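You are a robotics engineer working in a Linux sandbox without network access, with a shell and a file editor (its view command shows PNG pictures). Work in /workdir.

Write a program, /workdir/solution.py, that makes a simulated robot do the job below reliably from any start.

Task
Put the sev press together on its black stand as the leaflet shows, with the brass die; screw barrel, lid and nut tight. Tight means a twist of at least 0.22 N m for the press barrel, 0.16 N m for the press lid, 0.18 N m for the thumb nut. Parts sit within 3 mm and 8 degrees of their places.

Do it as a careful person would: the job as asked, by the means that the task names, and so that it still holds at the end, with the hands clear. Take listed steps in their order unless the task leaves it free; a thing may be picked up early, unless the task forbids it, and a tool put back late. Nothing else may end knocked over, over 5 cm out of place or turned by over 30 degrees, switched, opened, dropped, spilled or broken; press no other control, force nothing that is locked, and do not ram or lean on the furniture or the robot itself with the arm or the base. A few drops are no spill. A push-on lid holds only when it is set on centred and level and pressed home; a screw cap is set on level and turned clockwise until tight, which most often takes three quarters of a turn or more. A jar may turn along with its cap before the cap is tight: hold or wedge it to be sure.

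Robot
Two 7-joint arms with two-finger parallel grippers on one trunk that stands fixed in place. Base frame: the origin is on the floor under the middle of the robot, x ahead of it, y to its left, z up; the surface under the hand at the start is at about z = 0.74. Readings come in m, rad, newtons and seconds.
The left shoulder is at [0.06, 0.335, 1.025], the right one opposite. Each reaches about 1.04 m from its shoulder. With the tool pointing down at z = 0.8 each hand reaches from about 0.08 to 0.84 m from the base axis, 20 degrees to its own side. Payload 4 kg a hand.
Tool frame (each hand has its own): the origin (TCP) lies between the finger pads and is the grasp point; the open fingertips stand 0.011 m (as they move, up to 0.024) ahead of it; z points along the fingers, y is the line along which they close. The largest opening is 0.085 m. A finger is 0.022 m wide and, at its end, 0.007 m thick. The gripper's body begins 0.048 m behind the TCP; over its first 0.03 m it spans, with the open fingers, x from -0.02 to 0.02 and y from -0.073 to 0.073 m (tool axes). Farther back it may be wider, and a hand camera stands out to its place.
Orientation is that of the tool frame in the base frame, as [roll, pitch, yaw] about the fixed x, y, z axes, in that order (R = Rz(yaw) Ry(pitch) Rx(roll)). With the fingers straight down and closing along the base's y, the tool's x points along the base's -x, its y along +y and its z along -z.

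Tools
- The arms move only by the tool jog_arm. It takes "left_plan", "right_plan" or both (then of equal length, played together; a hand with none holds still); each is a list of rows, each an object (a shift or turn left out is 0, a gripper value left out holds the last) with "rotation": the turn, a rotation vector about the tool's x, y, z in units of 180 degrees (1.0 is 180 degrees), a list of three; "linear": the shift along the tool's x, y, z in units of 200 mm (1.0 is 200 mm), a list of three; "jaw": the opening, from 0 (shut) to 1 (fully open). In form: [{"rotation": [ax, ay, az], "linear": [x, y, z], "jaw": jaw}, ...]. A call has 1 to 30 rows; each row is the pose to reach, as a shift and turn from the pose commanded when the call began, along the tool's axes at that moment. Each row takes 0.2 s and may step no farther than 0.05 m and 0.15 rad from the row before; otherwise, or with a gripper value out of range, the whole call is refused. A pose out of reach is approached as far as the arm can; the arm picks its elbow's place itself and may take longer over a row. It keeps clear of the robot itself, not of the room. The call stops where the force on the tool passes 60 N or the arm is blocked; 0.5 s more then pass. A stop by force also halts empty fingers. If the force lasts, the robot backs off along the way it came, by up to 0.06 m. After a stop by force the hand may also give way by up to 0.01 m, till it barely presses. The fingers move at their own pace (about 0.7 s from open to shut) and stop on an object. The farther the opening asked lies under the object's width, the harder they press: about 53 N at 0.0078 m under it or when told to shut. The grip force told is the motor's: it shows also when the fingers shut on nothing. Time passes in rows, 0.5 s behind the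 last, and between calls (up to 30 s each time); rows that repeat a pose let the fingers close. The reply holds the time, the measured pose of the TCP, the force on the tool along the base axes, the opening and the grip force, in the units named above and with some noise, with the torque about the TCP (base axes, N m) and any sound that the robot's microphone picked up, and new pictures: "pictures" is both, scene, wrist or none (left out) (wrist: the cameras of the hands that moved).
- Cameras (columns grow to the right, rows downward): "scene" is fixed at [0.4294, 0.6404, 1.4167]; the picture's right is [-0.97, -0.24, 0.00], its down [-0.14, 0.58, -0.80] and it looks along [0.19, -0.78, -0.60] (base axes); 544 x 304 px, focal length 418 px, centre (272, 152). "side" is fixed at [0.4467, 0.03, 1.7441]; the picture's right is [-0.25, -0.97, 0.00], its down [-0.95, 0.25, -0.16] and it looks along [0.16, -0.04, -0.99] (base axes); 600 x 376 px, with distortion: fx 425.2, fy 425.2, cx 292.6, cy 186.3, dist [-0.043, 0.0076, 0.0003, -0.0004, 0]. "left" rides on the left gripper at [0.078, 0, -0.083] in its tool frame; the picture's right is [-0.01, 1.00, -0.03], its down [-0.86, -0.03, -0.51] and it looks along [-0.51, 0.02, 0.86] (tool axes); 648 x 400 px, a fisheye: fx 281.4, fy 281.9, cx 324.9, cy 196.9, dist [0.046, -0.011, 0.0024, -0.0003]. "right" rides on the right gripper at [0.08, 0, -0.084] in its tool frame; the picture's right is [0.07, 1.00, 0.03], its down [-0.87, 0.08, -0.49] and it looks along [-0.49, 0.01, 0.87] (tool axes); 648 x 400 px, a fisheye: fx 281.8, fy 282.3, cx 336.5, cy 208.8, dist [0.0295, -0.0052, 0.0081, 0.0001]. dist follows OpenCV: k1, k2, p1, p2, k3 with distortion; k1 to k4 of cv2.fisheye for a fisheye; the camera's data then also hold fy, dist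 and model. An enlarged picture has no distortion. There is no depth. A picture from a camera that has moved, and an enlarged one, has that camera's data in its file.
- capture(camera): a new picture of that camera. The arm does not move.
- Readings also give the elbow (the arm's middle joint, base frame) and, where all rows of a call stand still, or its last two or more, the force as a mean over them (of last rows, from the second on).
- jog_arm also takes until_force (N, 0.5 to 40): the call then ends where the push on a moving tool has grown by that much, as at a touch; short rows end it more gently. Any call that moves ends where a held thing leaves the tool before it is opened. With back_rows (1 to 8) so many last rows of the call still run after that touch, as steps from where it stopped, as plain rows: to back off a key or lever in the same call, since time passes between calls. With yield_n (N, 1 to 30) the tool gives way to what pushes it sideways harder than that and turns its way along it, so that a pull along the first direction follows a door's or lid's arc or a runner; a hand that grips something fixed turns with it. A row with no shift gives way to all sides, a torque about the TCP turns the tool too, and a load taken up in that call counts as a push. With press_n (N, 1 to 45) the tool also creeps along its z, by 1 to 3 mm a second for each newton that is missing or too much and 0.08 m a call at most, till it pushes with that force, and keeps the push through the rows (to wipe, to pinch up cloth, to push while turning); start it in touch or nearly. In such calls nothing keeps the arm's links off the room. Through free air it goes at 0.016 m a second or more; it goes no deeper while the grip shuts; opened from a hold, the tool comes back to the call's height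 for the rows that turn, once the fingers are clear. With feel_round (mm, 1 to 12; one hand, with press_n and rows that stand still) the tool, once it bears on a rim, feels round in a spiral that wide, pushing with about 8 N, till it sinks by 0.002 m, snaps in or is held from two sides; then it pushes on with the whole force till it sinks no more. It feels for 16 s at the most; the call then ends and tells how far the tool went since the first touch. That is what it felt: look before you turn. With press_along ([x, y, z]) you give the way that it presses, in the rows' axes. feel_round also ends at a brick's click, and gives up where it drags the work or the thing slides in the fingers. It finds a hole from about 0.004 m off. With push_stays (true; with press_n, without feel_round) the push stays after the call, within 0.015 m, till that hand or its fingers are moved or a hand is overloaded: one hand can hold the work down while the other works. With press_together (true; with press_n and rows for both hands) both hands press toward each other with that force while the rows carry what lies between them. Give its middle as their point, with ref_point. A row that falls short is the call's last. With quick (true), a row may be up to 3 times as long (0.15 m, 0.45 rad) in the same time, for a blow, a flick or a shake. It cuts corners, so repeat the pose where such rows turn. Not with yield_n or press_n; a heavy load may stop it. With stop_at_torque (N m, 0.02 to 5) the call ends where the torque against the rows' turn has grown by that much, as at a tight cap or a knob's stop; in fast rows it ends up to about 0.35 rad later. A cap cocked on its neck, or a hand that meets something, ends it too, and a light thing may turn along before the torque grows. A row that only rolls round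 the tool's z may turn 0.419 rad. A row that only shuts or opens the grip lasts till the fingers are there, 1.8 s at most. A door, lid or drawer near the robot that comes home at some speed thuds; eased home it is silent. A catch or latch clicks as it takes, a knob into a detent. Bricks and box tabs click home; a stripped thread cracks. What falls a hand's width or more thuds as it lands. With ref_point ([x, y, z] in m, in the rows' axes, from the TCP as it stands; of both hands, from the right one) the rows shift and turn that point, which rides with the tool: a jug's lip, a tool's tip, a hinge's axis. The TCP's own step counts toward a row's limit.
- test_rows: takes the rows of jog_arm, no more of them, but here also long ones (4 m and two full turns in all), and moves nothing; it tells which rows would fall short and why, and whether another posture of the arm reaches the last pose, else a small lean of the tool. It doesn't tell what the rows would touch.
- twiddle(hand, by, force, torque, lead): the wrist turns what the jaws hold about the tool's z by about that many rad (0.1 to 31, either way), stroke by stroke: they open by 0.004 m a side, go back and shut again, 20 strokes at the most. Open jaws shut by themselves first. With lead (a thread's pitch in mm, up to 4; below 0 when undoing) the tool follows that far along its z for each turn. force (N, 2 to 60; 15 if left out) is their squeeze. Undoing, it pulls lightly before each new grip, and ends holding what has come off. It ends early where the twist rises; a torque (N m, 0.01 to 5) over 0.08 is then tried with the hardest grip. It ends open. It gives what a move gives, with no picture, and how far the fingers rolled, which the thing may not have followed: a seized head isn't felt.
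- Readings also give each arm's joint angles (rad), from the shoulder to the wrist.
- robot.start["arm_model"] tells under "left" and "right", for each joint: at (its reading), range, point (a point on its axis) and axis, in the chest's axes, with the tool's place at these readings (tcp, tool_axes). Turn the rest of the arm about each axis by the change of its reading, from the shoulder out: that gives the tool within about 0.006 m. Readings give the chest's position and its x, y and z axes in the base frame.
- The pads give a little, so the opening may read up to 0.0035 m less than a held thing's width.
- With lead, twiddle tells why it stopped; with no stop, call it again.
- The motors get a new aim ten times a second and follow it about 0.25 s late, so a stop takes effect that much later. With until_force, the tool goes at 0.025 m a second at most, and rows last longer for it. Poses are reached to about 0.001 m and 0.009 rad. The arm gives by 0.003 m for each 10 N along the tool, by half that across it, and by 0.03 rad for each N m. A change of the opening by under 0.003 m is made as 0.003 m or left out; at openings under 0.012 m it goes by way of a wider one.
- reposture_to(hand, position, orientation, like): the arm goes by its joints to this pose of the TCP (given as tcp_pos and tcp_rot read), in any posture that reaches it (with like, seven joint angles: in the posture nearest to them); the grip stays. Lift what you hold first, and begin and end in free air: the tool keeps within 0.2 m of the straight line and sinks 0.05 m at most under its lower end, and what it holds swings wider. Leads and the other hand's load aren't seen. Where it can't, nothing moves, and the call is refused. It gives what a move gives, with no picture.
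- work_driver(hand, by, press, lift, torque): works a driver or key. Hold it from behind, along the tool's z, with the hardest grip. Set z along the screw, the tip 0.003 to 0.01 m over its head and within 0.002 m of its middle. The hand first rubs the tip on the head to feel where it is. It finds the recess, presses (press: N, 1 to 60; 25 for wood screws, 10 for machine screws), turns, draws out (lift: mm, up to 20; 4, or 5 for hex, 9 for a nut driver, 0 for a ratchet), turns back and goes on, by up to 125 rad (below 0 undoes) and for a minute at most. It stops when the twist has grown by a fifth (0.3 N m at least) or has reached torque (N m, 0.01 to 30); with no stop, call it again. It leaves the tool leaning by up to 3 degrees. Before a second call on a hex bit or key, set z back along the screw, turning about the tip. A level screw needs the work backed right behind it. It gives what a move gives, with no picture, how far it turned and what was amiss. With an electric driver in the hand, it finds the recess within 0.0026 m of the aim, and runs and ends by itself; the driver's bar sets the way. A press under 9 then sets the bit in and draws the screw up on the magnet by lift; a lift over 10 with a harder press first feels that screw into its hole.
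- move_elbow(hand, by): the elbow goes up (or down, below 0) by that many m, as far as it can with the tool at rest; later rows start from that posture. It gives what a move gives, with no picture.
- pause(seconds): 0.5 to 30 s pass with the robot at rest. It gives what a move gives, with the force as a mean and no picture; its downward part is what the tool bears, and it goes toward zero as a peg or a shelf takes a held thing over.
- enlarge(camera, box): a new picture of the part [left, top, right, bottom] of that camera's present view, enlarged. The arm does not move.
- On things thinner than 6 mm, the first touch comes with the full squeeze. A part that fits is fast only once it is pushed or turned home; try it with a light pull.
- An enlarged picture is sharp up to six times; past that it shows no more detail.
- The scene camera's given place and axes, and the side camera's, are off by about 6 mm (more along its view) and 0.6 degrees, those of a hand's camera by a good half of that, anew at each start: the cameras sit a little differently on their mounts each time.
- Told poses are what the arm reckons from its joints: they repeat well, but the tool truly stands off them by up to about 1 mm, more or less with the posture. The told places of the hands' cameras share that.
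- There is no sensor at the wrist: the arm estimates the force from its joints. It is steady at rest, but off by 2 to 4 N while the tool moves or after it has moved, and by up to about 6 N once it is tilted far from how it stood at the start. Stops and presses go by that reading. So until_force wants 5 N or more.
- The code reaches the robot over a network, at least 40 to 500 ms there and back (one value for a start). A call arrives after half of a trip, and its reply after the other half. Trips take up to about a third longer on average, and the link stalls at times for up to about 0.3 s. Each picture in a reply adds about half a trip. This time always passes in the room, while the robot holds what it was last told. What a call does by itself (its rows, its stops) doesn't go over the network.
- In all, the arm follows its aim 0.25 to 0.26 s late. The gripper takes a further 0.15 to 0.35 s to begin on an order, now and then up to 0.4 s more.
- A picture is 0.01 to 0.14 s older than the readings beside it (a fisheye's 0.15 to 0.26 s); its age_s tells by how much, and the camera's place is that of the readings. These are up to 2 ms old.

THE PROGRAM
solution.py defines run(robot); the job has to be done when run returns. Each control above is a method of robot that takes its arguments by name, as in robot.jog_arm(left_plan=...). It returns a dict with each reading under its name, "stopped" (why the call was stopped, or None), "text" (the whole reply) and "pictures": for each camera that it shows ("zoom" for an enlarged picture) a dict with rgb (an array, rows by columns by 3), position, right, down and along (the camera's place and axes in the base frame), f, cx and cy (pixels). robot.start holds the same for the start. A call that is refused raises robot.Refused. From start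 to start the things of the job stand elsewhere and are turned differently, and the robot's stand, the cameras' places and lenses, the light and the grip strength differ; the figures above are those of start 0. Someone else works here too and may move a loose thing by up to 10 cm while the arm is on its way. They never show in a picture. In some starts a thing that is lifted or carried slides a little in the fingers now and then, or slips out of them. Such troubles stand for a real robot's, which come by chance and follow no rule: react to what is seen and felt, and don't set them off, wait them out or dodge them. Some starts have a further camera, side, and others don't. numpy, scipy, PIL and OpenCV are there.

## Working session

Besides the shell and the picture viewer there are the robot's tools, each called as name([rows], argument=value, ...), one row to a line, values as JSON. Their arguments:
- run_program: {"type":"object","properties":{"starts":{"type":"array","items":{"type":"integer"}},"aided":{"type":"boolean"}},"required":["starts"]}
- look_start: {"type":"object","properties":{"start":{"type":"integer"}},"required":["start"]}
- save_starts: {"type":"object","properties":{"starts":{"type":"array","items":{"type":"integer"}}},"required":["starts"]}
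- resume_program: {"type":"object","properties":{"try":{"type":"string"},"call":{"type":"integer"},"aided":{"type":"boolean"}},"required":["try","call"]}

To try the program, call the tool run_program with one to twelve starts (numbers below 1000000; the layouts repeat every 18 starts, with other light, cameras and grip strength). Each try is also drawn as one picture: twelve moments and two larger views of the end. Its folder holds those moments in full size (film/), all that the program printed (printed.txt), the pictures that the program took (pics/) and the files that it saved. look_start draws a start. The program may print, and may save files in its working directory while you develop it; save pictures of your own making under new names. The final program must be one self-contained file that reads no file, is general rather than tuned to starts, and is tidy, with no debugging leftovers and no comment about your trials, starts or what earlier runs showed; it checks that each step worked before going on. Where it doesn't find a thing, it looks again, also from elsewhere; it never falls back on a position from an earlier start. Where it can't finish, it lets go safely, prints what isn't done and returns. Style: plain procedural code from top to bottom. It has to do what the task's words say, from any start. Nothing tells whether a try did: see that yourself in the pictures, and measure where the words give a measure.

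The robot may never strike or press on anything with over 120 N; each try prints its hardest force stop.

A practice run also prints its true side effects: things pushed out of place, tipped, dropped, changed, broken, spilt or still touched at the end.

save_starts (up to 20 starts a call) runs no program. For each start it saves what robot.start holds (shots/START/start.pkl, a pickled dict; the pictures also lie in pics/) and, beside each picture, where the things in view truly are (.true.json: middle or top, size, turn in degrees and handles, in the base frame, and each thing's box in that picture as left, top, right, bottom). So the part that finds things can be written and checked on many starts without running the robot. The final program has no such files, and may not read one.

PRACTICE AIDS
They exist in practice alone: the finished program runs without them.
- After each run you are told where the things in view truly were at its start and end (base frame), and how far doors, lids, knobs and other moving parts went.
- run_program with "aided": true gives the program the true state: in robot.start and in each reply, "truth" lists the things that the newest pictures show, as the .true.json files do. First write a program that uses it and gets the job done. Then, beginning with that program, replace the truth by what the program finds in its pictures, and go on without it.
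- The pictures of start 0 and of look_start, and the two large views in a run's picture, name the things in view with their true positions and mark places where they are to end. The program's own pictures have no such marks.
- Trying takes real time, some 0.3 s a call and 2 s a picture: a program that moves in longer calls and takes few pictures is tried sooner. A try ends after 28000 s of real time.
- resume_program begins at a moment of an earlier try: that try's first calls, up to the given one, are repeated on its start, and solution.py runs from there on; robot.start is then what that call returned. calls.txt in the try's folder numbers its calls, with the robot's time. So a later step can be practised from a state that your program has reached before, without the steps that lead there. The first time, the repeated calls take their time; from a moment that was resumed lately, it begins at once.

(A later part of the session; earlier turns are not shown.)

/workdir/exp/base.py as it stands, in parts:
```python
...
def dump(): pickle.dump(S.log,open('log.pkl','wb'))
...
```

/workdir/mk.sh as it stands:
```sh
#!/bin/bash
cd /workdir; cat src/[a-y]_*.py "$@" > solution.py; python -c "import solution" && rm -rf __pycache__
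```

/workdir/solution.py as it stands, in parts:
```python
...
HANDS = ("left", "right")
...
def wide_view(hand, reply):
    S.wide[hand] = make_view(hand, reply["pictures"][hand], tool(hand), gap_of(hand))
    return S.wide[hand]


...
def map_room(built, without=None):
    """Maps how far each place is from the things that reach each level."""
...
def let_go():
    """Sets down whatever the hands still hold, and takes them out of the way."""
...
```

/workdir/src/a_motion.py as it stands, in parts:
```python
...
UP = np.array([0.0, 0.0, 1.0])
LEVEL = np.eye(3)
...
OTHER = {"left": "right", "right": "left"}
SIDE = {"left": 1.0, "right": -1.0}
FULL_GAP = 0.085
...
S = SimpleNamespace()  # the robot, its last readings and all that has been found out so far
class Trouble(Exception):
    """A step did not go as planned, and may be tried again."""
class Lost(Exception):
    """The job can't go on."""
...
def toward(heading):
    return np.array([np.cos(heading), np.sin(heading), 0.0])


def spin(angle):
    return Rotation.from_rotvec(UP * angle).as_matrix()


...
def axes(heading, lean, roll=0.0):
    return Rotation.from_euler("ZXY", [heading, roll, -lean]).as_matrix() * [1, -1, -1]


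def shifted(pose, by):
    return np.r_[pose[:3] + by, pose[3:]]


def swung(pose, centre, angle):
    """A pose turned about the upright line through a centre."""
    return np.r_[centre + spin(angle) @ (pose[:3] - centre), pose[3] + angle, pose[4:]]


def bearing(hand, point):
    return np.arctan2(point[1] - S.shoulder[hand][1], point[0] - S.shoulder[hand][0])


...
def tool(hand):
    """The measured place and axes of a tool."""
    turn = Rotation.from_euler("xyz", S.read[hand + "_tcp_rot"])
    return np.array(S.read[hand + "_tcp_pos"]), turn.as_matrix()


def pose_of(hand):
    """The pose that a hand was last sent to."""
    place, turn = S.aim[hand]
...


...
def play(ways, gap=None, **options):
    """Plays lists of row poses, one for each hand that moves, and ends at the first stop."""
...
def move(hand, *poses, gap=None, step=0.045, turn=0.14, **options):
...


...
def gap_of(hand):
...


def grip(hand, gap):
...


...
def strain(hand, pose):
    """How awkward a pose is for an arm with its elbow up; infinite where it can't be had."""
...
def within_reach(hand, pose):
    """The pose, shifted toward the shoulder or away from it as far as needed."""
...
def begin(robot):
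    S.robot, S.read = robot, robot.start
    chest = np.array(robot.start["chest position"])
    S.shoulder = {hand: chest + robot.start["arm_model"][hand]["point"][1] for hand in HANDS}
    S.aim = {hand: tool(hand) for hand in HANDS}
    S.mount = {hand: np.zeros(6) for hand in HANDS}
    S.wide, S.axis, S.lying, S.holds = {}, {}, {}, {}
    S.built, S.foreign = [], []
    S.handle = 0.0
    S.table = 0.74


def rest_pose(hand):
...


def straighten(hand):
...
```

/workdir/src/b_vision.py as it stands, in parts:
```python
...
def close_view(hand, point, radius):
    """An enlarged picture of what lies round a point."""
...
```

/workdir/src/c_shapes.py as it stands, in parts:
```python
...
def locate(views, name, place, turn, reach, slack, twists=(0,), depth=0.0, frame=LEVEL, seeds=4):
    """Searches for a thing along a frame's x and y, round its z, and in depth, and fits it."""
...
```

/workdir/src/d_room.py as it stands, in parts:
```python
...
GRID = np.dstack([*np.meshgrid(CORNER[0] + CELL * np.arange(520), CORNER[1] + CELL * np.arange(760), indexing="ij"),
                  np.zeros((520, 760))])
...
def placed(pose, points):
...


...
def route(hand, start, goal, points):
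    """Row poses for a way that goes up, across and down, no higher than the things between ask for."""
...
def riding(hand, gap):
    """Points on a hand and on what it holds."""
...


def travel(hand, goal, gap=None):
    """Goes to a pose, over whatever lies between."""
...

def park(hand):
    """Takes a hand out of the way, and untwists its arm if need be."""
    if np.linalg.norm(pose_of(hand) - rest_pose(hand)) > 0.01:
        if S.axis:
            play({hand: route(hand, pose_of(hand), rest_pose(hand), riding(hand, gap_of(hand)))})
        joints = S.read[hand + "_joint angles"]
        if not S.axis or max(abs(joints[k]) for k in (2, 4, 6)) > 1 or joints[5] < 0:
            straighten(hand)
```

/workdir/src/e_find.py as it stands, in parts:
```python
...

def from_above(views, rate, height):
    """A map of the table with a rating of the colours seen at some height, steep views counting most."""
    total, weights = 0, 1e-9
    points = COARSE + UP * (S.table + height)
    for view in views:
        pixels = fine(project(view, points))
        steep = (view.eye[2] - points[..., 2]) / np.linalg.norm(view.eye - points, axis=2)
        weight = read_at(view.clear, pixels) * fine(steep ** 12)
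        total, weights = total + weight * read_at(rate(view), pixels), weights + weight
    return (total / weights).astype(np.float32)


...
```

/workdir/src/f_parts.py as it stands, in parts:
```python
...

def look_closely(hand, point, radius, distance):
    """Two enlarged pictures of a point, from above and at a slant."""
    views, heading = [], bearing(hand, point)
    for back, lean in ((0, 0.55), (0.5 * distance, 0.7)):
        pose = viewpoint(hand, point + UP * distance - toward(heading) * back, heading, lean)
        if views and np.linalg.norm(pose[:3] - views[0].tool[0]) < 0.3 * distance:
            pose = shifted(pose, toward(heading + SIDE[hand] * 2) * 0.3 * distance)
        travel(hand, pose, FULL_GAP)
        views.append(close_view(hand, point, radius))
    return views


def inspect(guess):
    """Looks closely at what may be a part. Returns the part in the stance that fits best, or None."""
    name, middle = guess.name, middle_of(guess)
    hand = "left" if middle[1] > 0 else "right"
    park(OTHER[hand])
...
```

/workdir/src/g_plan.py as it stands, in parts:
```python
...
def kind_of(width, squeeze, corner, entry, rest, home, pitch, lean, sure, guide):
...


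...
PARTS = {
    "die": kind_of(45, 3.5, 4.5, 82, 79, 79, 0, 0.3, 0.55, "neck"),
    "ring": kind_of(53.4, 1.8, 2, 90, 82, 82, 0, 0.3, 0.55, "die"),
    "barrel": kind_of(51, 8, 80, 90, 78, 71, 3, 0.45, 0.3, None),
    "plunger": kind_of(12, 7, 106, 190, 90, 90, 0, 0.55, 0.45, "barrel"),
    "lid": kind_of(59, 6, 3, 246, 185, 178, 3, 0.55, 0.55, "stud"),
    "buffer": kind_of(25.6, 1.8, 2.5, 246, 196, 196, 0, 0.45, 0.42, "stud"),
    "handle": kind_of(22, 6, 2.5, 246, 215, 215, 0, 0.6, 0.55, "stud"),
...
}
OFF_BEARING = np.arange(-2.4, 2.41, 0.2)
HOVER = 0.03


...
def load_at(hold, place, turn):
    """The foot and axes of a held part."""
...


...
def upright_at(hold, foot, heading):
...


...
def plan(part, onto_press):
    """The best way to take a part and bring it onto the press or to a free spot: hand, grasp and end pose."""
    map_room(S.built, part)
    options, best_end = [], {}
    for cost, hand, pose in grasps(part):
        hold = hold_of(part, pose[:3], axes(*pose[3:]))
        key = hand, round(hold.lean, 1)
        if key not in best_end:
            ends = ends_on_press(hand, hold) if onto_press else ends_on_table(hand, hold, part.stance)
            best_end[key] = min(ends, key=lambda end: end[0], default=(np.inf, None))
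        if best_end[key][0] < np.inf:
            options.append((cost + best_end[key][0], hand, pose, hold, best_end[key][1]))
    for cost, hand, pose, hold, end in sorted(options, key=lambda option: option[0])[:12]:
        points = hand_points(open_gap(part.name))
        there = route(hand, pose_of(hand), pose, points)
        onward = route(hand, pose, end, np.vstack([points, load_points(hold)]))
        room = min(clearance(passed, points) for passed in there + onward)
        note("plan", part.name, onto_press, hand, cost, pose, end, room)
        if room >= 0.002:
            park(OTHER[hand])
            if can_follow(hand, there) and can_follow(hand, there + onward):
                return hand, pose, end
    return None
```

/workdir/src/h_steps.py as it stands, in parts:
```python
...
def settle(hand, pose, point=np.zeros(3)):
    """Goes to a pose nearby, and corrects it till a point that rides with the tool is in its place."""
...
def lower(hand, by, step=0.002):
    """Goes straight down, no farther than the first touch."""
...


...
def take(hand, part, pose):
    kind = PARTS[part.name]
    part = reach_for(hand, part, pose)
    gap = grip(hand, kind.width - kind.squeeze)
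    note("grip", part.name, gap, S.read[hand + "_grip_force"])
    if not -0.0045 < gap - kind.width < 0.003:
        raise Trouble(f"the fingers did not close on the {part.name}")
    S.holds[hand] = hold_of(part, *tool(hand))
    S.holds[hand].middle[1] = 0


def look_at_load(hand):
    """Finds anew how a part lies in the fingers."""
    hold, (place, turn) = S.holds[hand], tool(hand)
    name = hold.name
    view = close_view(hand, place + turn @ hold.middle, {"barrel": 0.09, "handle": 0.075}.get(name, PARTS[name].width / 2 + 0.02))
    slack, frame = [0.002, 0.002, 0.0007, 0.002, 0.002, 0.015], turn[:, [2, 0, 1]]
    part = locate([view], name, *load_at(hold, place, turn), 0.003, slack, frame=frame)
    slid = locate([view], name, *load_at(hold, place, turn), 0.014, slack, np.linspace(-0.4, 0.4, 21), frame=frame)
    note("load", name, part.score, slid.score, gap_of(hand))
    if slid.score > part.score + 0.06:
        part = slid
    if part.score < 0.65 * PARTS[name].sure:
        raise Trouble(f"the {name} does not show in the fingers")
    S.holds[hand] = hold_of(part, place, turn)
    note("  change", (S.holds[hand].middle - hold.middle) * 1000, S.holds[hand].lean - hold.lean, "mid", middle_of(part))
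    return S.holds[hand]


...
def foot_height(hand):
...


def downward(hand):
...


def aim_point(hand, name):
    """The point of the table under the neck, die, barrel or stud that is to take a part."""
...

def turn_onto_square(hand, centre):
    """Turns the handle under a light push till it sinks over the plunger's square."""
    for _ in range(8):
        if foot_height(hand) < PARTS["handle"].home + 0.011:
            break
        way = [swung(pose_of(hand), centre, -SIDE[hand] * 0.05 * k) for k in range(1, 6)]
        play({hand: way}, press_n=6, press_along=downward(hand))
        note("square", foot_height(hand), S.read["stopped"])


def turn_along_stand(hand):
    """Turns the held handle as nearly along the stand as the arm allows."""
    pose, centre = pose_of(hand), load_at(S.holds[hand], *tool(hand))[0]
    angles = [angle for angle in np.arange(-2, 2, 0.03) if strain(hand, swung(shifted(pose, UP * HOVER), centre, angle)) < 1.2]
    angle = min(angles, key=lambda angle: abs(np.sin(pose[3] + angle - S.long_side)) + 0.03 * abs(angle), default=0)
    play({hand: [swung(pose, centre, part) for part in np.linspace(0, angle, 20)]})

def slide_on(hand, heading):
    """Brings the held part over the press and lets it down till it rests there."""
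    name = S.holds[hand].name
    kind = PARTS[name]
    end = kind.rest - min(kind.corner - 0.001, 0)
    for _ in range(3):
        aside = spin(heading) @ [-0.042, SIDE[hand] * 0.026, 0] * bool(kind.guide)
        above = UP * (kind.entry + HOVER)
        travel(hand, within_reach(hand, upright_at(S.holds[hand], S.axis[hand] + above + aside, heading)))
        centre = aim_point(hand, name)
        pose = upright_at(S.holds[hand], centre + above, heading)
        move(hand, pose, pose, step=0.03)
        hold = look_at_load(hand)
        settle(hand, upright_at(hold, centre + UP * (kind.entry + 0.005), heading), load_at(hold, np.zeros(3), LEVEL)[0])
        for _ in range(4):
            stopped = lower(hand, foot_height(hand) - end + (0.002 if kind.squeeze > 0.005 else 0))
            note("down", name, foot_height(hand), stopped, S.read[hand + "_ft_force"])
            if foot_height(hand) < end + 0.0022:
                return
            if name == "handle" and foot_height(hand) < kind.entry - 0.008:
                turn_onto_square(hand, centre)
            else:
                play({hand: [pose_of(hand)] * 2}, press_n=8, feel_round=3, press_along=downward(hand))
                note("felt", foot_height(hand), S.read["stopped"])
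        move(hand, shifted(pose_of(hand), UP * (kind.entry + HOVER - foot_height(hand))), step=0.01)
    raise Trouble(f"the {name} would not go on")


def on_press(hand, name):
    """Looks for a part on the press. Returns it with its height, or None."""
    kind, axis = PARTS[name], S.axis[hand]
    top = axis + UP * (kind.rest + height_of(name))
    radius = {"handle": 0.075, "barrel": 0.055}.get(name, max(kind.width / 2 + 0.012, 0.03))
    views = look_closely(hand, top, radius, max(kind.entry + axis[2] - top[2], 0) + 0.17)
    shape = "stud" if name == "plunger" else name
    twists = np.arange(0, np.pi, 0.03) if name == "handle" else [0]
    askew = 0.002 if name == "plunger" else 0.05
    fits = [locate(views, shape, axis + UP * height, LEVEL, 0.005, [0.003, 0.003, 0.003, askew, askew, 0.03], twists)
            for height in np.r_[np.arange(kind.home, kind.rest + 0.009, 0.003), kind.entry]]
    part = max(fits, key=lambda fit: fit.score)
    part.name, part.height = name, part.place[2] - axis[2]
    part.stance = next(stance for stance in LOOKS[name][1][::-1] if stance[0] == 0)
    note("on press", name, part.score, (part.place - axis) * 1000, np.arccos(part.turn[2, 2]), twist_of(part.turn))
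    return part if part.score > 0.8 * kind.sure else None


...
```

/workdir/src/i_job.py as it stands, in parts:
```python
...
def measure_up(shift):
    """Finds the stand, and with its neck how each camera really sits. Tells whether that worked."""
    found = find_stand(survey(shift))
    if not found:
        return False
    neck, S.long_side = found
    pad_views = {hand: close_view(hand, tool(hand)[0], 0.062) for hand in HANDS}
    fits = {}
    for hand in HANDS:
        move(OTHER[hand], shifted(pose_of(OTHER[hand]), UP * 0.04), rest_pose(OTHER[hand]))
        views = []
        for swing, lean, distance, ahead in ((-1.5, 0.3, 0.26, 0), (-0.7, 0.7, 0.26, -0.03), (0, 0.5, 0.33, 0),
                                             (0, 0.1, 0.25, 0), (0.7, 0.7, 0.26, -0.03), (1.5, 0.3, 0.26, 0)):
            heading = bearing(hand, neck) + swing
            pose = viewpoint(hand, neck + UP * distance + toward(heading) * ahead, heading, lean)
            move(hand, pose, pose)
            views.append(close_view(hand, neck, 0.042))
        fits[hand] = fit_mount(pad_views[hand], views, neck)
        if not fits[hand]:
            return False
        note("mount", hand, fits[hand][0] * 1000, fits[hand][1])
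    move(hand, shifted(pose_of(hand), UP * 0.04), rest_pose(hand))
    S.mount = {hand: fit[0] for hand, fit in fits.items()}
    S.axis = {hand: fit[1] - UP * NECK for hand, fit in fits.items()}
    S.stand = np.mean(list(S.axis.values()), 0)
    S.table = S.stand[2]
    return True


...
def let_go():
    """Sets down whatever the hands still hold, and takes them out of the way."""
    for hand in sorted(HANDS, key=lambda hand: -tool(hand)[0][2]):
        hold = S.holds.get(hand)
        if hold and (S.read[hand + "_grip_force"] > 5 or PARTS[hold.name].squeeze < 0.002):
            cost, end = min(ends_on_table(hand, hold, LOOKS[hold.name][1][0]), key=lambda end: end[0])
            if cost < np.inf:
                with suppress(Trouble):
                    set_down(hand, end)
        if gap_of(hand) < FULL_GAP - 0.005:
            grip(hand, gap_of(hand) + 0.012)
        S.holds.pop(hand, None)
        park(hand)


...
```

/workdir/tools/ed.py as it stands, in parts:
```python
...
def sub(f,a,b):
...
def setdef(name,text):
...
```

```bash
cd /workdir && python - <<'EOF'
exec(open('/workdir/tools/ed.py').read())
setdef('look_closely','''
def look_closely(hand, point, radius, distance):
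    """Two enlarged pictures of a point, from above and at a slant."""
    views, heading = [], bearing(hand, point)
    from_above = [(0, 0, lean) for lean in (0.5, 0.3, 0.1)]
    at_a_slant = [(-0.5, 0, 0.7), (-0.4, 0, 0.45), (0, 0.45, 0.5), (0, -0.45, 0.5), (0.2, 0.4, 0.15), (0.2, -0.4, 0.15)]
    for choices in (from_above, at_a_slant):
        poses = [viewpoint(hand, point + spin(heading) @ [ahead, aside, 1] * distance, heading, lean)
                 for ahead, aside, lean in choices]
        eyes = [placed(pose, camera_on(hand)) for pose in poses]
        costs = [min(strain(hand, pose), 3) + 0.05 * rank + sum(5 * (np.linalg.norm(eye - view.eye) < 0.3 * distance) for view in views)
                 for rank, (pose, eye) in enumerate(zip(poses, eyes))]
        travel(hand, poses[np.argmin(costs)], FULL_GAP)
        views.append(close_view(hand, point, radius))
    return views
'''.replace('from_above','steep'))
setdef('viewpoint','''
def camera_on(hand):
    """Where a hand's camera is, in the tool's frame."""
    wide = S.wide[hand]
    return wide.tool[1].T @ (wide.eye - wide.tool[0])


def viewpoint(hand, eye, heading, lean):
    """The pose that brings a hand's camera to a place, or near it."""
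    return within_reach(hand, np.r_[eye - axes(heading, lean) @ camera_on(hand), heading, lean, 0])
''')
setdef('park','''
def park(hand):
    """Takes a hand out of the way, and untwists its arm if need be."""
    if np.linalg.norm(pose_of(hand) - rest_pose(hand)) > 0.01:
        if S.wide:
            play({hand: route(hand, pose_of(hand), rest_pose(hand), riding(hand, gap_of(hand)))})
        joints = S.read[hand + "_joint angles"]
        if not S.wide or max(abs(joints[k]) for k in (2, 4, 6)) > 1.4 or joints[5] < 0:
            note("straighten", hand, joints)
            straighten(hand)
''')
sub('a',"    S.table = 0.74\n","    S.table = 0.74\n    S.room = np.ones((*GRID.shape[:2], 1))\n")
sub('i','''        move(OTHER[hand], shifted(pose_of(OTHER[hand]), UP * 0.04), rest_pose(OTHER[hand]))
''','''        park(OTHER[hand])
''')
sub('i','''            pose = viewpoint(hand, neck + UP * distance + toward(heading) * ahead, heading, lean)
            move(hand, pose, pose)
''','''            travel(hand, viewpoint(hand, neck + UP * distance + toward(heading) * ahead, heading, lean))
''')
sub('i','''    move(hand, shifted(pose_of(hand), UP * 0.04), rest_pose(hand))
''','')
sub('g','"ring": kind_of(53.4, 1.8, 2, 90, 82, 82, 0, 0.3, 0.55, "die")','"ring": kind_of(53.4, 6, 0.7, 90, 82, 82, 0, 0.15, 0.55, "die")')
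sub('g','kind_of(25.6, 1.8, 2.5,','kind_of(25.6, 2.5, 2,')
sub('g','OFF_BEARING =','SOFT = ("ring", "buffer")\nOFF_BEARING =')
sub('h','if not -0.0045 < gap - kind.width < 0.003:','if gap > kind.width + 0.003 or (gap < kind.width - 0.0045 and part.name not in SOFT):')
sub('h','''    part = locate([view], name, *load_at(hold, place, turn), 0.003, slack, frame=frame)
    slid = locate([view], name, *load_at(hold, place, turn), 0.014,''','''    foot, own = load_at(hold, place, turn)
    if name in SOFT:
        own = own * (1 + (1 - gap_of(hand) / PARTS[name].width) * np.array([-1, 0.85, 0]))
    part = locate([view], name, foot, own, 0.003, slack, frame=frame)
    slid = locate([view], name, foot, own, 0.014,''')
setdef('slide_on','''
def feel_down(hand, centre, end):
    """Lets the held part down to a height, trying a little to each side where it catches. Tells whether it got there."""
    name = S.holds[hand].name
    middle, tries = pose_of(hand), 0
    while tries < len(NUDGES):
        before = foot_height(hand)
        lower(hand, before - end + 0.002 * bool(PARTS[name].pitch))
        note("down", name, tries, foot_height(hand), bool(S.read["stopped"]), S.read[hand + "_ft_force"])
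        if foot_height(hand) < end + 0.0022:
            return True
        if name == "handle" and foot_height(hand) < PARTS[name].entry - 0.008 and turn_onto_square(hand, centre):
            return True
        move(hand, shifted(pose_of(hand), UP * 0.003))
        middle[2:] = pose_of(hand)[2:]
        move(hand, shifted(middle, NUDGES[tries]))
        tries += 1
    return False


def spread_ring(hand):
    """Lets the squeezed ring spring back over the die, and guides it down between the fingers."""
    kind = PARTS["ring"]
    move(hand, shifted(pose_of(hand), UP * (kind.entry - 0.0005 - foot_height(hand))), step=0.002)
    debug_look(hand, "on die")
    grip(hand, kind.width + 0.0005)
    debug_look(hand, "opened")
    pose, aside = pose_of(hand), 0.0015 * tool(hand)[1][:, 1]
    low = shifted(pose, UP * (kind.home + 0.0015 - kind.entry))
    move(hand, low, shifted(low, aside), shifted(low, -aside), low, step=0.001)
    debug_look(hand, "wiggled")


def slide_on(hand, heading):
    """Brings the held part over the press and lets it down till it rests there."""
    name = S.holds[hand].name
    kind = PARTS[name]
    for _ in range(3):
        aside = spin(heading) @ [-0.042, SIDE[hand] * 0.026, 0] * bool(kind.guide)
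        above = UP * (kind.entry + HOVER)
        travel(hand, within_reach(hand, upright_at(S.holds[hand], S.axis[hand] + above + aside, heading)))
        centre = aim_point(hand, name)
        pose = upright_at(S.holds[hand], centre + above, heading)
        move(hand, pose, pose, step=0.03)
        hold = look_at_load(hand)
        settle(hand, upright_at(hold, centre + UP * (kind.entry + 0.005), heading), load_at(hold, np.zeros(3), LEVEL)[0])
        if name == "ring":
            return spread_ring(hand)
        if feel_down(hand, centre, kind.rest - min(kind.corner - 0.001, 0)):
            return
        move(hand, shifted(pose_of(hand), UP * (kind.entry + HOVER - foot_height(hand))), step=0.01)
    raise Trouble(f"the {name} would not go on")
''')
setdef('turn_onto_square','''
def turn_onto_square(hand, centre):
    """Turns the handle under a light push till it sinks over the plunger's square. Tells whether it did."""
    home = PARTS["handle"].home
    for _ in range(8):
        if foot_height(hand) < home + 0.011:
            lower(hand, foot_height(hand) - home)
            return True
        way = [swung(pose_of(hand), centre, -SIDE[hand] * 0.05 * k) for k in range(1, 6)]
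        play({hand: way}, press_n=6, press_along=downward(hand))
        note("square", foot_height(hand), S.read["stopped"])
    move(hand, shifted(pose_of(hand), UP * 0.002))
    play({hand: [swung(pose_of(hand), centre, SIDE[hand] * 0.1 * k) for k in range(1, 21)]})
    return False
''')
sub('g','HOVER = 0.03','HOVER = 0.03\nNUDGES = [toward(2.4 * k) * (0.001 + 0.00015 * k) for k in range(9)]')
sub('i','PARTS[hold.name].squeeze < 0.002','hold.name in SOFT')
EOF
cat > exp/log.py <<'EOF'


import pickle,time,traceback,os
_T0=time.time(); _N=[0,0]; _TRUTH={}; _ELB=[0]
_NM={'fine sev die':'die','sealing ring':'ring','press barrel':'barrel','press plunger':'plunger','press lid':'lid','rubber buffer':'buffer','press handle':'handle','steel washer':'washer','thumb nut':'nut'}
def _f(x):
    if isinstance(x,np.ndarray): return '['+' '.join('%.4g'%round(float(v),4 if abs(x).max()<1.2 else 2) for v in x.ravel())+']'
    if isinstance(x,(float,np.floating)): return '%.4g'%round(float(x),4)
    return str(x)
def note(*a):
    if a[0]=='test' and 'every row' in a[1]: return
    with open('log.txt','a') as f: f.write('c%d v%d t%d '%(_N[0],_N[1]-1,S.read['t'])+' '.join(map(_f,a))+'\n')
_call,_make_view,_run,_fit_part=call,make_view,run,fit_part
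def call(name,**k):
    r=_call(name,**k); _N[0]+=1
    if 'truth' in r:
        _TRUTH.clear(); _TRUTH.update({_NM[t['name']]:t for t in r['truth'] or [] if t['name'] in _NM})
    if name in('jog_arm','reposture_to'):
        extra=[l[:110] for l in r['text'].split('\n') if l and not l.startswith(('left_','right_','chest','t:','left joints','right joints','stops so far','hardest')) and 'as much as was asked' not in l and 'pics/' not in l and 'picture' not in l[:12]]
        if extra: note('   >>',extra)
        e=max(r['left_elbow'][1],-r['right_elbow'][1])
        if e>0.44: note('   ELBOW',r['left_elbow'],r['right_elbow'])
    return r
def make_view(hand,picture,held_at,gap):
    c=dict(picture); c['rgb']=cv2.imencode('.png',np.asarray(picture['rgb']),[cv2.IMWRITE_PNG_COMPRESSION,1])[1]
    c.update(hand=hand,tool=held_at,gap=gap,mount=S.mount[hand],call=_N[0],tag=[f.name for f in traceback.extract_stack()[-6:-1]],truth=dict(_TRUTH),built=list(S.built),hold=S.holds.get(hand),axis=dict(S.axis))
    with open('views.pkl','ab') as f: pickle.dump(c,f)
    _N[1]+=1
    n=list(PARTS)[min(len(S.built),8)]
    if n in _TRUTH and 'survey' not in c['tag'] and S.axis:
        t=(n,_TRUTH[n]['centre'],_TRUTH[n]['tilt'],_TRUTH[n]['yaw'])
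        if t!=_ELB[0]: note('   true',*t)
        _ELB[0]=t
    return _make_view(hand,picture,held_at,gap)
def debug_look(hand,text):
    note('  dbg',text); close_view(hand,tool(hand)[0]+tool(hand)[1][:,2]*0.02,0.045)
def fit_part(name):
    note('=====',name,'real',round(time.time()-_T0),'cpu',round(time.process_time()))
    with open('state.pkl','ab') as f: pickle.dump((name,_N[0],{k:v for k,v in vars(S).items() if k in('shoulder','aim','mount','axis','built','foreign','handle','table','stand','long_side')}),f)
    if name==globals().get('_UNTIL'): raise Lost('dev end')
    _fit_part(name)
def run(robot):
    try: _run(robot)
    except Exception: print(traceback.format_exc()[-900:]); note('CRASH',traceback.format_exc())
    note('end real',round(time.time()-_T0),'cpu',round(time.process_time()))
EOF
echo "_UNTIL='plunger'" > /tmp/until.py; ./mk.sh exp/log.py /tmp/until.py
```

```text
(no output)
```

run_program(starts=[0,3,8,16], aided=true)

```text
start 0: the program ran to its end; ended at 447 s after 176 calls; force stops 0; side effects: none; picture: runs/022_start0/film.png
truly, at the start (base frame, m): fine sev die middle [0.563, 0.061, 0.745], turned -4.0 degrees; sealing ring middle [0.779, -0.19, 0.744], turned 43.0 degrees; press plunger middle [0.579, -0.04, 0.818], turned 28.0 degrees; rubber buffer middle [0.504, -0.128, 0.747], turned -121.0 degrees; press handle middle [0.676, -0.208, 0.749], turned 25.0 degrees; steel washer middle [0.813, 0.058, 0.755], turned -103.0 degrees; press barrel middle [0.75, 0.161, 0.769], turned 156.0 degrees; press lid middle [0.581, -0.195, 0.749], turned -12.0 degrees; thumb nut middle [0.64, 0.054, 0.746], turned -4.0 degrees; star die middle [0.581, 0.133, 0.745], turned -91.0 degrees; ribbon die middle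 [0.591, 0.273, 0.745], turned -54.0 degrees; wide spacer middle [0.633, 0.376, 0.752], turned -109.0 degrees; narrow spacer middle [0.691, 0.331, 0.746], turned -97.0 degrees
truly, at the end (base frame, m): fine sev die middle [0.692, -0.059, 0.824], turned -41.0 degrees; sealing ring middle [0.734, -0.173, 0.754], turned 55.0 degrees; press plunger middle [0.579, -0.04, 0.818], turned 28.0 degrees; rubber buffer middle [0.504, -0.128, 0.747], turned -121.0 degrees; press handle middle [0.676, -0.208, 0.749], turned 25.0 degrees; steel washer middle [0.813, 0.058, 0.755], turned -103.0 degrees; press barrel middle [0.75, 0.161, 0.769], turned 156.0 degrees; press lid middle [0.581, -0.195, 0.749], turned -12.0 degrees; thumb nut middle [0.64, 0.054, 0.746], turned -4.0 degrees; ribbon die middle [0.591, 0.273, 0.745], turned -54.0 degrees; wide spacer middle [0.633, 0.376, 0.752], turned -109.0 degrees; star die middle [0.581, 0.133, 0.745], turned -91.0 degrees; end collar middle [0.609, 0.456, 0.744], turned -82.0 degrees; narrow spacer middle [0.691, 0.331, 0.746], turned -97.0 degrees; narrow spacer middle [0.718, 0.413, 0.746], turned -86.0 degrees; wide spacer middle [0.71, 0.479, 0.752], turned -84.0 degrees
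the ring is no longer where it was; trying again
Not done: ring, barrel, plunger, lid, buffer, handle, washer, nut (the ring is nowhere to be seen).

start 3: the program ran to its end; ended at 836 s after 384 calls; force stops 0; side effects: none; picture: runs/022_start3/film.png
truly, at the start (base frame, m): fine sev die middle [0.457, -0.198, 0.744], turned -30.0 degrees; sealing ring middle [0.482, 0.077, 0.743], turned -146.0 degrees; press plunger middle [0.522, -0.288, 0.817], turned 155.0 degrees; rubber buffer middle [0.656, -0.326, 0.746], turned -65.0 degrees; press handle middle [0.656, -0.168, 0.748], turned -90.0 degrees; steel washer middle [0.662, 0.323, 0.754], turned -56.0 degrees; press barrel middle [0.696, 0.165, 0.768], turned 129.0 degrees; press lid middle [0.497, -0.095, 0.748], turned -123.0 degrees; thumb nut middle [0.468, 0.153, 0.745], turned 156.0 degrees; star die middle [0.525, 0.206, 0.744], turned -148.0 degrees; ribbon die middle [0.511, 0.288, 0.744], turned -77.0 degrees; wide spacer middle [0.537, 0.4, 0.751], turned -151.0 degrees; washer rest middle [0.662, 0.323, 0.746], turned -56.0 degrees; narrow spacer middle [0.634, 0.417, 0.745], turned -81.0 degrees; end collar middle [0.552, 0.489, 0.743], turned -82.0 degrees; knurled nut middle [0.747, 0.382, 0.744], turned -58.0 degrees
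truly, at the end (base frame, m): fine sev die middle [0.667, 0.005, 0.823], turned 18.0 degrees; sealing ring middle [0.614, 0.06, 0.749], turned -115.0 degrees; press plunger middle [0.522, -0.288, 0.817], turned 155.0 degrees; rubber buffer middle [0.656, -0.326, 0.746], turned -65.0 degrees; press handle middle [0.656, -0.168, 0.748], turned -90.0 degrees; steel washer middle [0.662, 0.323, 0.754], turned -56.0 degrees; press barrel middle [0.696, 0.165, 0.768], turned 129.0 degrees; press lid middle [0.497, -0.095, 0.748], turned -123.0 degrees; thumb nut middle [0.468, 0.153, 0.745], turned 156.0 degrees; ribbon die middle [0.511, 0.288, 0.744], turned -77.0 degrees; wide spacer middle [0.537, 0.4, 0.751], turned -151.0 degrees; star die middle [0.525, 0.206, 0.744], turned -148.0 degrees; washer rest middle [0.662, 0.323, 0.746], turned -56.0 degrees; end collar middle [0.552, 0.489, 0.743], turned -82.0 degrees; narrow spacer middle [0.634, 0.417, 0.745], turned -81.0 degrees; narrow spacer middle [0.641, 0.47, 0.745], turned -97.0 degrees
the left arm was stopped on its way: stopped in row 4 (left hand): the held thing left the tool; the commanded pose is now the measured one; trying again
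the ring does not show in the fingers; trying again
the ring did not stay on the press; trying again
the ring did not stay on the press; trying again
the ring did not stay on the press; trying again
the ring does not show in the fingers; trying again
the ring did not stay on the press; trying again
the ring did not stay on the press; trying again
the ring does not show in the fingers; trying again
Not done: ring, barrel, plunger, lid, buffer, handle, washer, nut (the ring could not be fitted).

start 8: the program ran to its end; ended at 848 s after 367 calls; force stops 0; side effects: none; picture: runs/022_start8/film.png
truly, at the start (base frame, m): fine sev die middle [0.704, -0.218, 0.755], turned 145.0 degrees; sealing ring middle [0.611, -0.258, 0.753], turned 158.0 degrees; press plunger middle [0.604, -0.348, 0.827], turned -134.0 degrees; rubber buffer middle [0.491, 0.071, 0.756], turned -123.0 degrees; press handle middle [0.753, -0.158, 0.758], turned -68.0 degrees; steel washer middle [0.623, -0.121, 0.764], turned 78.0 degrees; press barrel middle [0.771, 0.327, 0.778], turned -144.0 degrees; press lid middle [0.571, 0.02, 0.758], turned 81.0 degrees; thumb nut middle [0.633, 0.108, 0.755], turned -171.0 degrees; washer rest middle [0.626, -0.122, 0.756], turned -90.0 degrees; ribbon die middle [0.565, 0.283, 0.755], turned -94.0 degrees; star die middle [0.645, 0.169, 0.755], turned -28.0 degrees; wide spacer middle [0.634, 0.374, 0.761], turned -75.0 degrees
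truly, at the end (base frame, m): fine sev die middle [0.743, 0.011, 0.834], turned 128.0 degrees; sealing ring middle [0.632, -0.188, 0.753], turned 162.0 degrees; press plunger middle [0.604, -0.348, 0.827], turned -134.0 degrees; rubber buffer middle [0.491, 0.071, 0.756], turned -123.0 degrees; press handle middle [0.753, -0.158, 0.758], turned -68.0 degrees; steel washer middle [0.623, -0.121, 0.764], turned 78.0 degrees; press barrel middle [0.771, 0.327, 0.778], turned -144.0 degrees; press lid middle [0.571, 0.02, 0.758], turned 81.0 degrees; thumb nut middle [0.633, 0.108, 0.755], turned -171.0 degrees; ribbon die middle [0.565, 0.283, 0.755], turned -94.0 degrees; wide spacer middle [0.634, 0.374, 0.761], turned -75.0 degrees; end collar middle [0.59, 0.481, 0.753], turned -131.0 degrees; star die middle [0.645, 0.169, 0.755], turned -28.0 degrees; washer rest middle [0.626, -0.122, 0.756], turned -90.0 degrees; narrow spacer middle [0.699, 0.384, 0.755], turned -49.0 degrees; end collar middle [0.581, 0.546, 0.753], turned -92.0 degrees
the right arm fell short; trying again
the right arm fell short; trying again
the right arm fell short; trying again
the right arm fell short; trying again
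the right arm fell short; trying again
the right arm fell short; trying again
the right arm fell short; trying again
the right arm fell short; trying again
Not done: ring, barrel, plunger, lid, buffer, handle, washer, nut (the ring could not be fitted).

start 16: the program ran to its end; ended at 574 s after 224 calls; force stops 0; side effects: none; picture: runs/022_start16/film.png
truly, at the start (base frame, m): fine sev die middle [0.46, 0.019, 0.754], turned 162.0 degrees; sealing ring middle [0.457, 0.099, 0.752], turned 48.0 degrees; press plunger middle [0.754, 0.007, 0.826], turned -151.0 degrees; rubber buffer middle [0.778, -0.29, 0.755], turned -43.0 degrees; press handle middle [0.577, -0.168, 0.757], turned 69.0 degrees; steel washer middle [0.528, 0.077, 0.763], turned -64.0 degrees; press barrel middle [0.676, 0.238, 0.777], turned 129.0 degrees; press lid middle [0.522, -0.152, 0.757], turned 160.0 degrees; thumb nut middle [0.692, -0.071, 0.754], turned 158.0 degrees; star die middle [0.481, 0.276, 0.754], turned -98.0 degrees; washer rest middle [0.524, 0.075, 0.755], turned -77.0 degrees; ribbon die middle [0.586, 0.371, 0.754], turned -61.0 degrees; wide spacer middle [0.543, 0.441, 0.76], turned -87.0 degrees; narrow spacer middle [0.616, 0.473, 0.754], turned -91.0 degrees; end collar middle [0.543, 0.513, 0.752], turned -139.0 degrees; knurled nut middle [0.667, 0.488, 0.754], turned -64.0 degrees
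truly, at the end (base frame, m): fine sev die middle [0.635, 0.058, 0.833], turned 143.0 degrees; sealing ring middle [0.568, 0.141, 0.775], turned 114.0 degrees; press plunger middle [0.754, 0.007, 0.826], turned -151.0 degrees; rubber buffer middle [0.778, -0.29, 0.755], turned -43.0 degrees; press handle middle [0.577, -0.168, 0.757], turned 69.0 degrees; steel washer middle [0.529, 0.076, 0.763], turned -63.0 degrees; press barrel middle [0.676, 0.238, 0.777], turned 129.0 degrees; press lid middle [0.522, -0.152, 0.757], turned 160.0 degrees; thumb nut middle [0.692, -0.071, 0.754], turned 158.0 degrees; star die middle [0.481, 0.276, 0.754], turned -98.0 degrees; wide spacer middle [0.543, 0.441, 0.76], turned -87.0 degrees; ribbon die middle [0.586, 0.371, 0.754], turned -61.0 degrees; end collar middle [0.543, 0.513, 0.752], turned -139.0 degrees; narrow spacer middle [0.616, 0.473, 0.754], turned -91.0 degrees; washer rest middle [0.525, 0.073, 0.755], turned -75.0 degrees; narrow spacer middle [0.626, 0.526, 0.754], turned -93.0 degrees
the left arm fell short; trying again
the ring does not show in the fingers; trying again
the ring does not show in the fingers; trying again
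Not done: ring, barrel, plunger, lid, buffer, handle, washer, nut (the ring is nowhere to be seen).
```

```bash
cd /workdir && for s in 0 3 8; do echo "## $s"; grep -h -A60 "===== ring" runs/022_start$s/log.txt | grep -v "guess\|settle" | cut -c1-170 | head -$((s==3?45:16)); done; grep -h "ELBOW\|straighten" runs/022*/log.txt | cut -c1-150 | head -20
```

```text
## 0
c75 v44 t191 ===== ring real 291 cpu 82
c83 v53 t229    true ring [0.779, -0.19, 0.744] 0 43
c85 v54 t232 inspect ring [0.8664] 0 [0.7805 -0.1897 0.744] 0
c85 v54 t232 plan ring True right 0.3693 [0.7783 -0.1901 0.7629 0.1993 0.3 0] [0.6902 -0.06 0.8824 0.4109 0.2994 0] 0.0206
c89 v55 t237 last look ring 0.6218 [-1.27 0.28 -0.16]
c94 v55 t243 grip ring 0.048 1
c96 v56 t246    true ring [0.734, -0.173, 0.754] 22 55
c96 v56 t246 aim die 0.7696 [-0.4975 0.7402 0.1022]
c98 v57 t248 load ring 0.2398 0.4509 0.0472
c98 v57 t248   change [8.71 0.64 12] -0.4051 mid [0.7029 -0.0539 0.8551]
c100 v57 t251   dbg on die
c102 v58 t253   dbg opened
c104 v59 t257   dbg wiggled
c111 v62 t264 on press ring 0.443 [-2.33 -2.49 81.73] 0.0128 0
c113 v63 t267 last look ring 0.3716 [1.11 2 -0.07]
c113 v63 t267 TROUBLE the ring is no longer where it was
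## 3
c98 v55 t256 ===== ring real 368 cpu 106
c106 v64 t292    true ring [0.482, 0.077, 0.743] 0 -146
c108 v65 t295 inspect ring [0.9501] 0 [0.4817 0.0771 0.7432] 0
c108 v65 t295 plan ring True left 0.2585 [0.4807 0.0777 0.761 -0.5476 0.15 0] [0.6657 0.0043 0.8816 -0.4986 0.1502 0] 0.0196
c112 v66 t300 last look ring 0.8966 [-0.1242 -0.9591 -0.0908]
c118 v66 t308 grip ring 0.048 1.4
c120 v67 t311    true ring [0.506, 0.072, 0.743] 0 -146
c120 v67 t311 aim die 0.7383 [0.1278 -0.3909 0.0791]
c122 v68 t312 load ring 0.1353 0.3443 0.0476
c122 v68 t312 TROUBLE the ring does not show in the fingers
c129 v68 t327 straighten left [1.67, 0.241, 1.881, 1.894, -0.33, 1.04, 0.318]
c135 v76 t361 straighten right [-1.234, 0.237, -1.559, 1.838, 0.377, 1.033, -0.44]
c140 v78 t370 inspect ring [0.9525] 0 [0.5061 0.0713 0.7433] -0.0075
c140 v78 t370 plan ring True left 0.2642 [0.5051 0.0719 0.7611 -0.5327 0.15 0] [0.6657 0.0043 0.8816 -0.4986 0.1507 0] 0.0343
c144 v79 t375 last look ring 0.8888 [-0.1288 -0.561 -0.045]
c150 v79 t382 grip ring 0.048 1.8
c152 v80 t385    true ring [0.534, 0.063, 0.743] 0 -145
c152 v80 t385 aim die 0.7733 [0.1969 -0.5463 0.232]
c154 v81 t386 load ring 0.1611 0.3893 0.0472
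c154 v81 t386   change [5.79 -0.2 10.15] 0.1594 mid [0.6732 0.0001 0.8549]
c159 v81 t392   dbg on die
c161 v82 t394   dbg opened
c163 v83 t397   dbg wiggled
c170 v86 t404 on press ring 0.4394 [-2.06 3.08 82.68] 0.0298 0.0002
c170 v86 t404 TROUBLE the ring did not stay on the press
c180 v96 t443 inspect ring [0.9486] 0 [0.535 0.0624 0.7431] -0.0637
c180 v96 t443 plan ring True left 0.2724 [0.534 0.0629 0.761 -0.5201 0.15 0] [0.6657 0.0043 0.8817 -0.4986 0.1501 0] 0.0359
c184 v97 t448 last look ring 0.8793 [-0.7093 -0.7962 -0.0777]
c190 v97 t455 grip ring 0.048 1.4
c192 v98 t458    true ring [0.565, 0.058, 0.743] 0 -145
c192 v98 t458 aim die 0.7484 [1.095 -0.9695 0.1629]
c194 v99 t460 load ring 0.1847 0.3871 0.0472
c194 v99 t460   change [11.53 -0.13 -7.02] 0.3555 mid [0.6766 -0.0017 0.8723]
c199 v99 t466   dbg on die
c201 v100 t468   dbg opened
c203 v101 t471   dbg wiggled
c210 v104 t478 on press ring 0.4249 [-0.24 0.29 81.17] 0.047 -0.0005
c210 v104 t478 TROUBLE the ring did not stay on the press
c211 v104 t482 straighten left [1.801, 0.141, 1.908, 1.892, -0.194, 1.005, 0.169]
c221 v114 t520 inspect ring [0.9661] 0 [0.5649 0.0577 0.7428] 0.0077
c221 v114 t520 plan ring True left 0.278 [0.5639 0.0583 0.761 -0.5013 0.15 0] [0.6657 0.0043 0.8819 -0.4986 0.1492 0] 0.0248
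c225 v115 t525 last look ring 0.8999 [0.13 -1.34 0.05]
c228 v115 t529 grip ring 0.0476 0.7
c230 v116 t531    true ring [0.582, 0.053, 0.743] 0 -144
c230 v116 t531 aim die 0.7134 [0.2741 -0.5663 0.195]
## 8
c75 v44 t203 ===== ring real 287 cpu 78
c76 v44 t208 straighten right [-1.213, 0.175, -1.468, 1.833, 0.283, 1.012, -0.344]
c84 v53 t246    true ring [0.611, -0.258, 0.753] 0 158
c86 v54 t249 inspect ring [0.9307] 0 [0.6111 -0.2595 0.7535] 0.0045
c86 v54 t249 plan ring True right 0.5518 [0.6093 -0.2581 0.7723 -0.6639 0.3 0] [0.7416 0.0097 0.892 0.468 0.2997 0] 0.0229
c90 v55 t254 last look ring 0.8801 [-0.1355 0.8905 -0.1963]
c93 v55 t259 grip ring 0.0476 1.5
c95 v56 t263    true ring [0.625, -0.229, 0.753] 0 165
c95 v56 t263 aim die 0.8356 [-0.2378 -0.3825 0.1864]
c97 v57 t265 load ring 0.2962 0.4168 0.0472
c97 v57 t265   change [11.04 -0.48 8.65] -0.404 mid [0.7552 0.0162 0.8683]
c98 v57 t267    >> ['right hand out of reach, approached as far as the arm can: row 2 (row 2: joint 4 at its end (1 is at the shoul']
c102 v57 t273   dbg on die
c104 v58 t275   dbg opened
c106 v59 t279   dbg wiggled
c110 v60 t286 TROUBLE the right arm fell short
c0 v-1 t0 straighten left [0.035, 0.353, -0.621, 1.492, 0.208, 1.363, 2.471]
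c1 v-1 t8 straighten right [-0.115, 0.543, -0.766, 1.349, 0.372, 1.393, 2.501]
c31 v19 t70    ELBOW [0.0591, 0.3369, 1.446] [0.3671, -0.4879, 1.265]
c41 v29 t122 straighten right [-1.246, 0.188, -1.517, 1.84, 0.307, 1.011, -0.365]
c117 v65 t277    ELBOW [0.275, 0.486, 1.3511] [0.363, -0.277, 1.3131]
c120 v71 t301 straighten left [1.941, 0.101, 2.002, 1.892, -0.126, 0.991, 0.105]
c124 v72 t314    ELBOW [0.0601, 0.338, 1.4459] [0.175, -0.445, 1.413]
c126 v73 t316 straighten right [-1.229, 0.257, -1.573, 1.834, 0.398, 1.044, -0.463]
c164 v100 t425    ELBOW [0.06, 0.3411, 1.4451] [0.171, -0.4441, 1.4142]
c166 v101 t428 straighten right [-1.241, 0.244, -1.573, 1.841, 0.386, 1.033, -0.45]
c0 v-1 t0 straighten left [-0.192, 0.443, -0.716, 1.361, 0.288, 1.44, 2.625]
c1 v-1 t8    ELBOW [0.06, 0.336, 1.4458] [0.2361, -0.4409, 1.3901]
c1 v-1 t8 straighten right [-0.518, 0.532, -1.162, 1.461, 0.485, 1.464, 2.499]
c41 v29 t125 straighten right [-1.246, 0.227, -1.557, 1.838, 0.358, 1.026, -0.417]
c44 v31 t136    ELBOW [0.2722, 0.4781, 1.3568] [0.339, -0.254, 1.3309]
c50 v38 t166    ELBOW [0.2252, 0.4571, 1.391] [0.059, -0.3389, 1.4461]
c77 v44 t205    ELBOW [0.066, 0.4709, 1.4212] [0.2272, -0.3061, 1.4101]
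c78 v46 t208    ELBOW [0.2781, 0.4952, 1.345] [0.356, -0.269, 1.3168]
c84 v53 t238    ELBOW [0.1591, 0.5481, 1.371] [0.062, -0.358, 1.4448]
c112 v60 t273    ELBOW [0.4121, 0.4639, 1.2129] [0.062, -0.358, 1.4448]
```

```bash
cd /workdir && sed -n 113,121p runs/022_start3/calls.txt | cut -c1-260; cat > tools/res.py <<'EOF'
"""python tools/res.py RUN PART body.py  -> builds solution.py that restores the state saved at PART and runs body()"""
import sys,pickle,base64,subprocess
run,part,body=sys.argv[1:4]
with open(f'/workdir/runs/{run}/state.pkl','rb') as f:
    while True:
        n,c,st=pickle.load(f)
        if n==part: break
open('/tmp/res.py','w').write(f'''
_ST=pickle.loads(__import__('base64').b64decode({base64.b64encode(pickle.dumps(st))!r}))
def _run(robot):
    S.robot,S.read=robot,robot.start
    S.wide,S.lying,S.holds={{}},{{}},{{}}
    vars(S).update(_ST)
    r=call('jog_arm',left_plan=[{{}}],right_plan=[{{}}],pictures='wrist')
    _N[0]={sys.argv[4] if len(sys.argv)>4 else c}+1
    if {len(sys.argv)>4}: S.aim={{h:tool(h) for h in HANDS}}
    for h in HANDS: wide_view(h,r)
    S.heights=np.zeros(GRID.shape[:2]); map_room(S.built)
    body()
def rest_of_job():
    try:
        for name in PARTS:
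            if name not in S.built: fit_part(name)
    except (Lost,Trouble) as e: print('LOST',e)
    let_go()
'''+(open(body).read() if body!='-' else 'body=rest_of_job\n'))
subprocess.run(['/workdir/mk.sh','exp/log.py','/tmp/res.py'])
print('state at call',c)
EOF
cat > /tmp/b1.py <<'EOF'
def body():
    h='left'; p=pose_of(h); note(p)
    debug_look(h,'open')
    for g in (.052,.048,.044,.038):
        grip(h,g); note('grip',gap_of(h),S.read['left_grip_force']); debug_look(h,'shut')
        move(h,shifted(p,UP*.008),step=.002); debug_look(h,'up8')
        call('pause',seconds=4); debug_look(h,'waited')
        move(h,p,step=.002); grip(h,.062)
EOF
python tools/res.py 022_start3 ring /tmp/b1.py 117
```

```text
113 301.8 s jog_arm
114 302.8 s jog_arm
115 303.8 s jog_arm
116 304.8 s jog_arm
117 306.4 s jog_arm
118 308.4 s jog_arm
119 311.0 s jog_arm
120 311.1 s enlarge
121 312.6 s jog_arm
state at call 98
```

resume_program(try="022_start3", call=117, aided=true)

```text
start 3: the program ran to its end; ended at 307 s after 1 calls; force stops 0; side effects: none; picture: runs/023_start3/film.png
truly, at the start (base frame, m): fine sev die middle [0.457, -0.198, 0.744], turned -30.0 degrees; sealing ring middle [0.482, 0.077, 0.743], turned -146.0 degrees; press plunger middle [0.522, -0.288, 0.817], turned 155.0 degrees; rubber buffer middle [0.656, -0.326, 0.746], turned -65.0 degrees; press handle middle [0.656, -0.168, 0.748], turned -90.0 degrees; steel washer middle [0.662, 0.323, 0.754], turned -56.0 degrees; press barrel middle [0.696, 0.165, 0.768], turned 129.0 degrees; press lid middle [0.497, -0.095, 0.748], turned -123.0 degrees; thumb nut middle [0.468, 0.153, 0.745], turned 156.0 degrees; star die middle [0.525, 0.206, 0.744], turned -148.0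 degrees; ribbon die middle [0.511, 0.288, 0.744], turned -77.0 degrees; wide spacer middle [0.537, 0.4, 0.751], turned -151.0 degrees; washer rest middle [0.662, 0.323, 0.746], turned -56.0 degrees; narrow spacer middle [0.634, 0.417, 0.745], turned -81.0 degrees; end collar middle [0.552, 0.489, 0.743], turned -82.0 degrees; knurled nut middle [0.747, 0.382, 0.744], turned -58.0 degrees
truly, at the end (base frame, m): fine sev die middle [0.667, 0.005, 0.823], turned 18.0 degrees; sealing ring middle [0.482, 0.077, 0.743], turned -146.0 degrees; press plunger middle [0.522, -0.288, 0.817], turned 155.0 degrees; rubber buffer middle [0.656, -0.326, 0.746], turned -65.0 degrees; press handle middle [0.656, -0.168, 0.748], turned -90.0 degrees; steel washer middle [0.662, 0.323, 0.754], turned -56.0 degrees; press barrel middle [0.696, 0.165, 0.768], turned 129.0 degrees; press lid middle [0.497, -0.095, 0.748], turned -123.0 degrees; thumb nut middle [0.468, 0.153, 0.745], turned 156.0 degrees; star die middle [0.525, 0.206, 0.744], turned -148.0 degrees; ribbon die middle [0.511, 0.288, 0.744], turned -77.0 degrees; washer rest middle [0.662, 0.323, 0.746], turned -56.0 degrees; wide spacer middle [0.537, 0.4, 0.751], turned -151.0 degrees; narrow spacer middle [0.634, 0.417, 0.745], turned -81.0 degrees; knurled nut middle [0.747, 0.382, 0.744], turned -58.0 degrees; end collar middle [0.552, 0.489, 0.743], turned -82.0 degrees
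Traceback (most recent call last):
  File "solution.py", line 1533, in run
    try: _run(robot)
         ~~~~^^^^^^^
  File "solution.py", line 1547, in _run
    body()
    ~~~~^^
  File "solution.py", line 1555, in body
    h='left'; p=pose_of(h); note(p)
                            ~~~~^^^
  File "solution.py", line 1501, in note
    if a[0]=='test' and 'every row' in a[1]: return
       ^^^^^^^^^^^^
ValueError: The truth value of an array with more than one element is ambiguous. Use a.any() or a.all()
```

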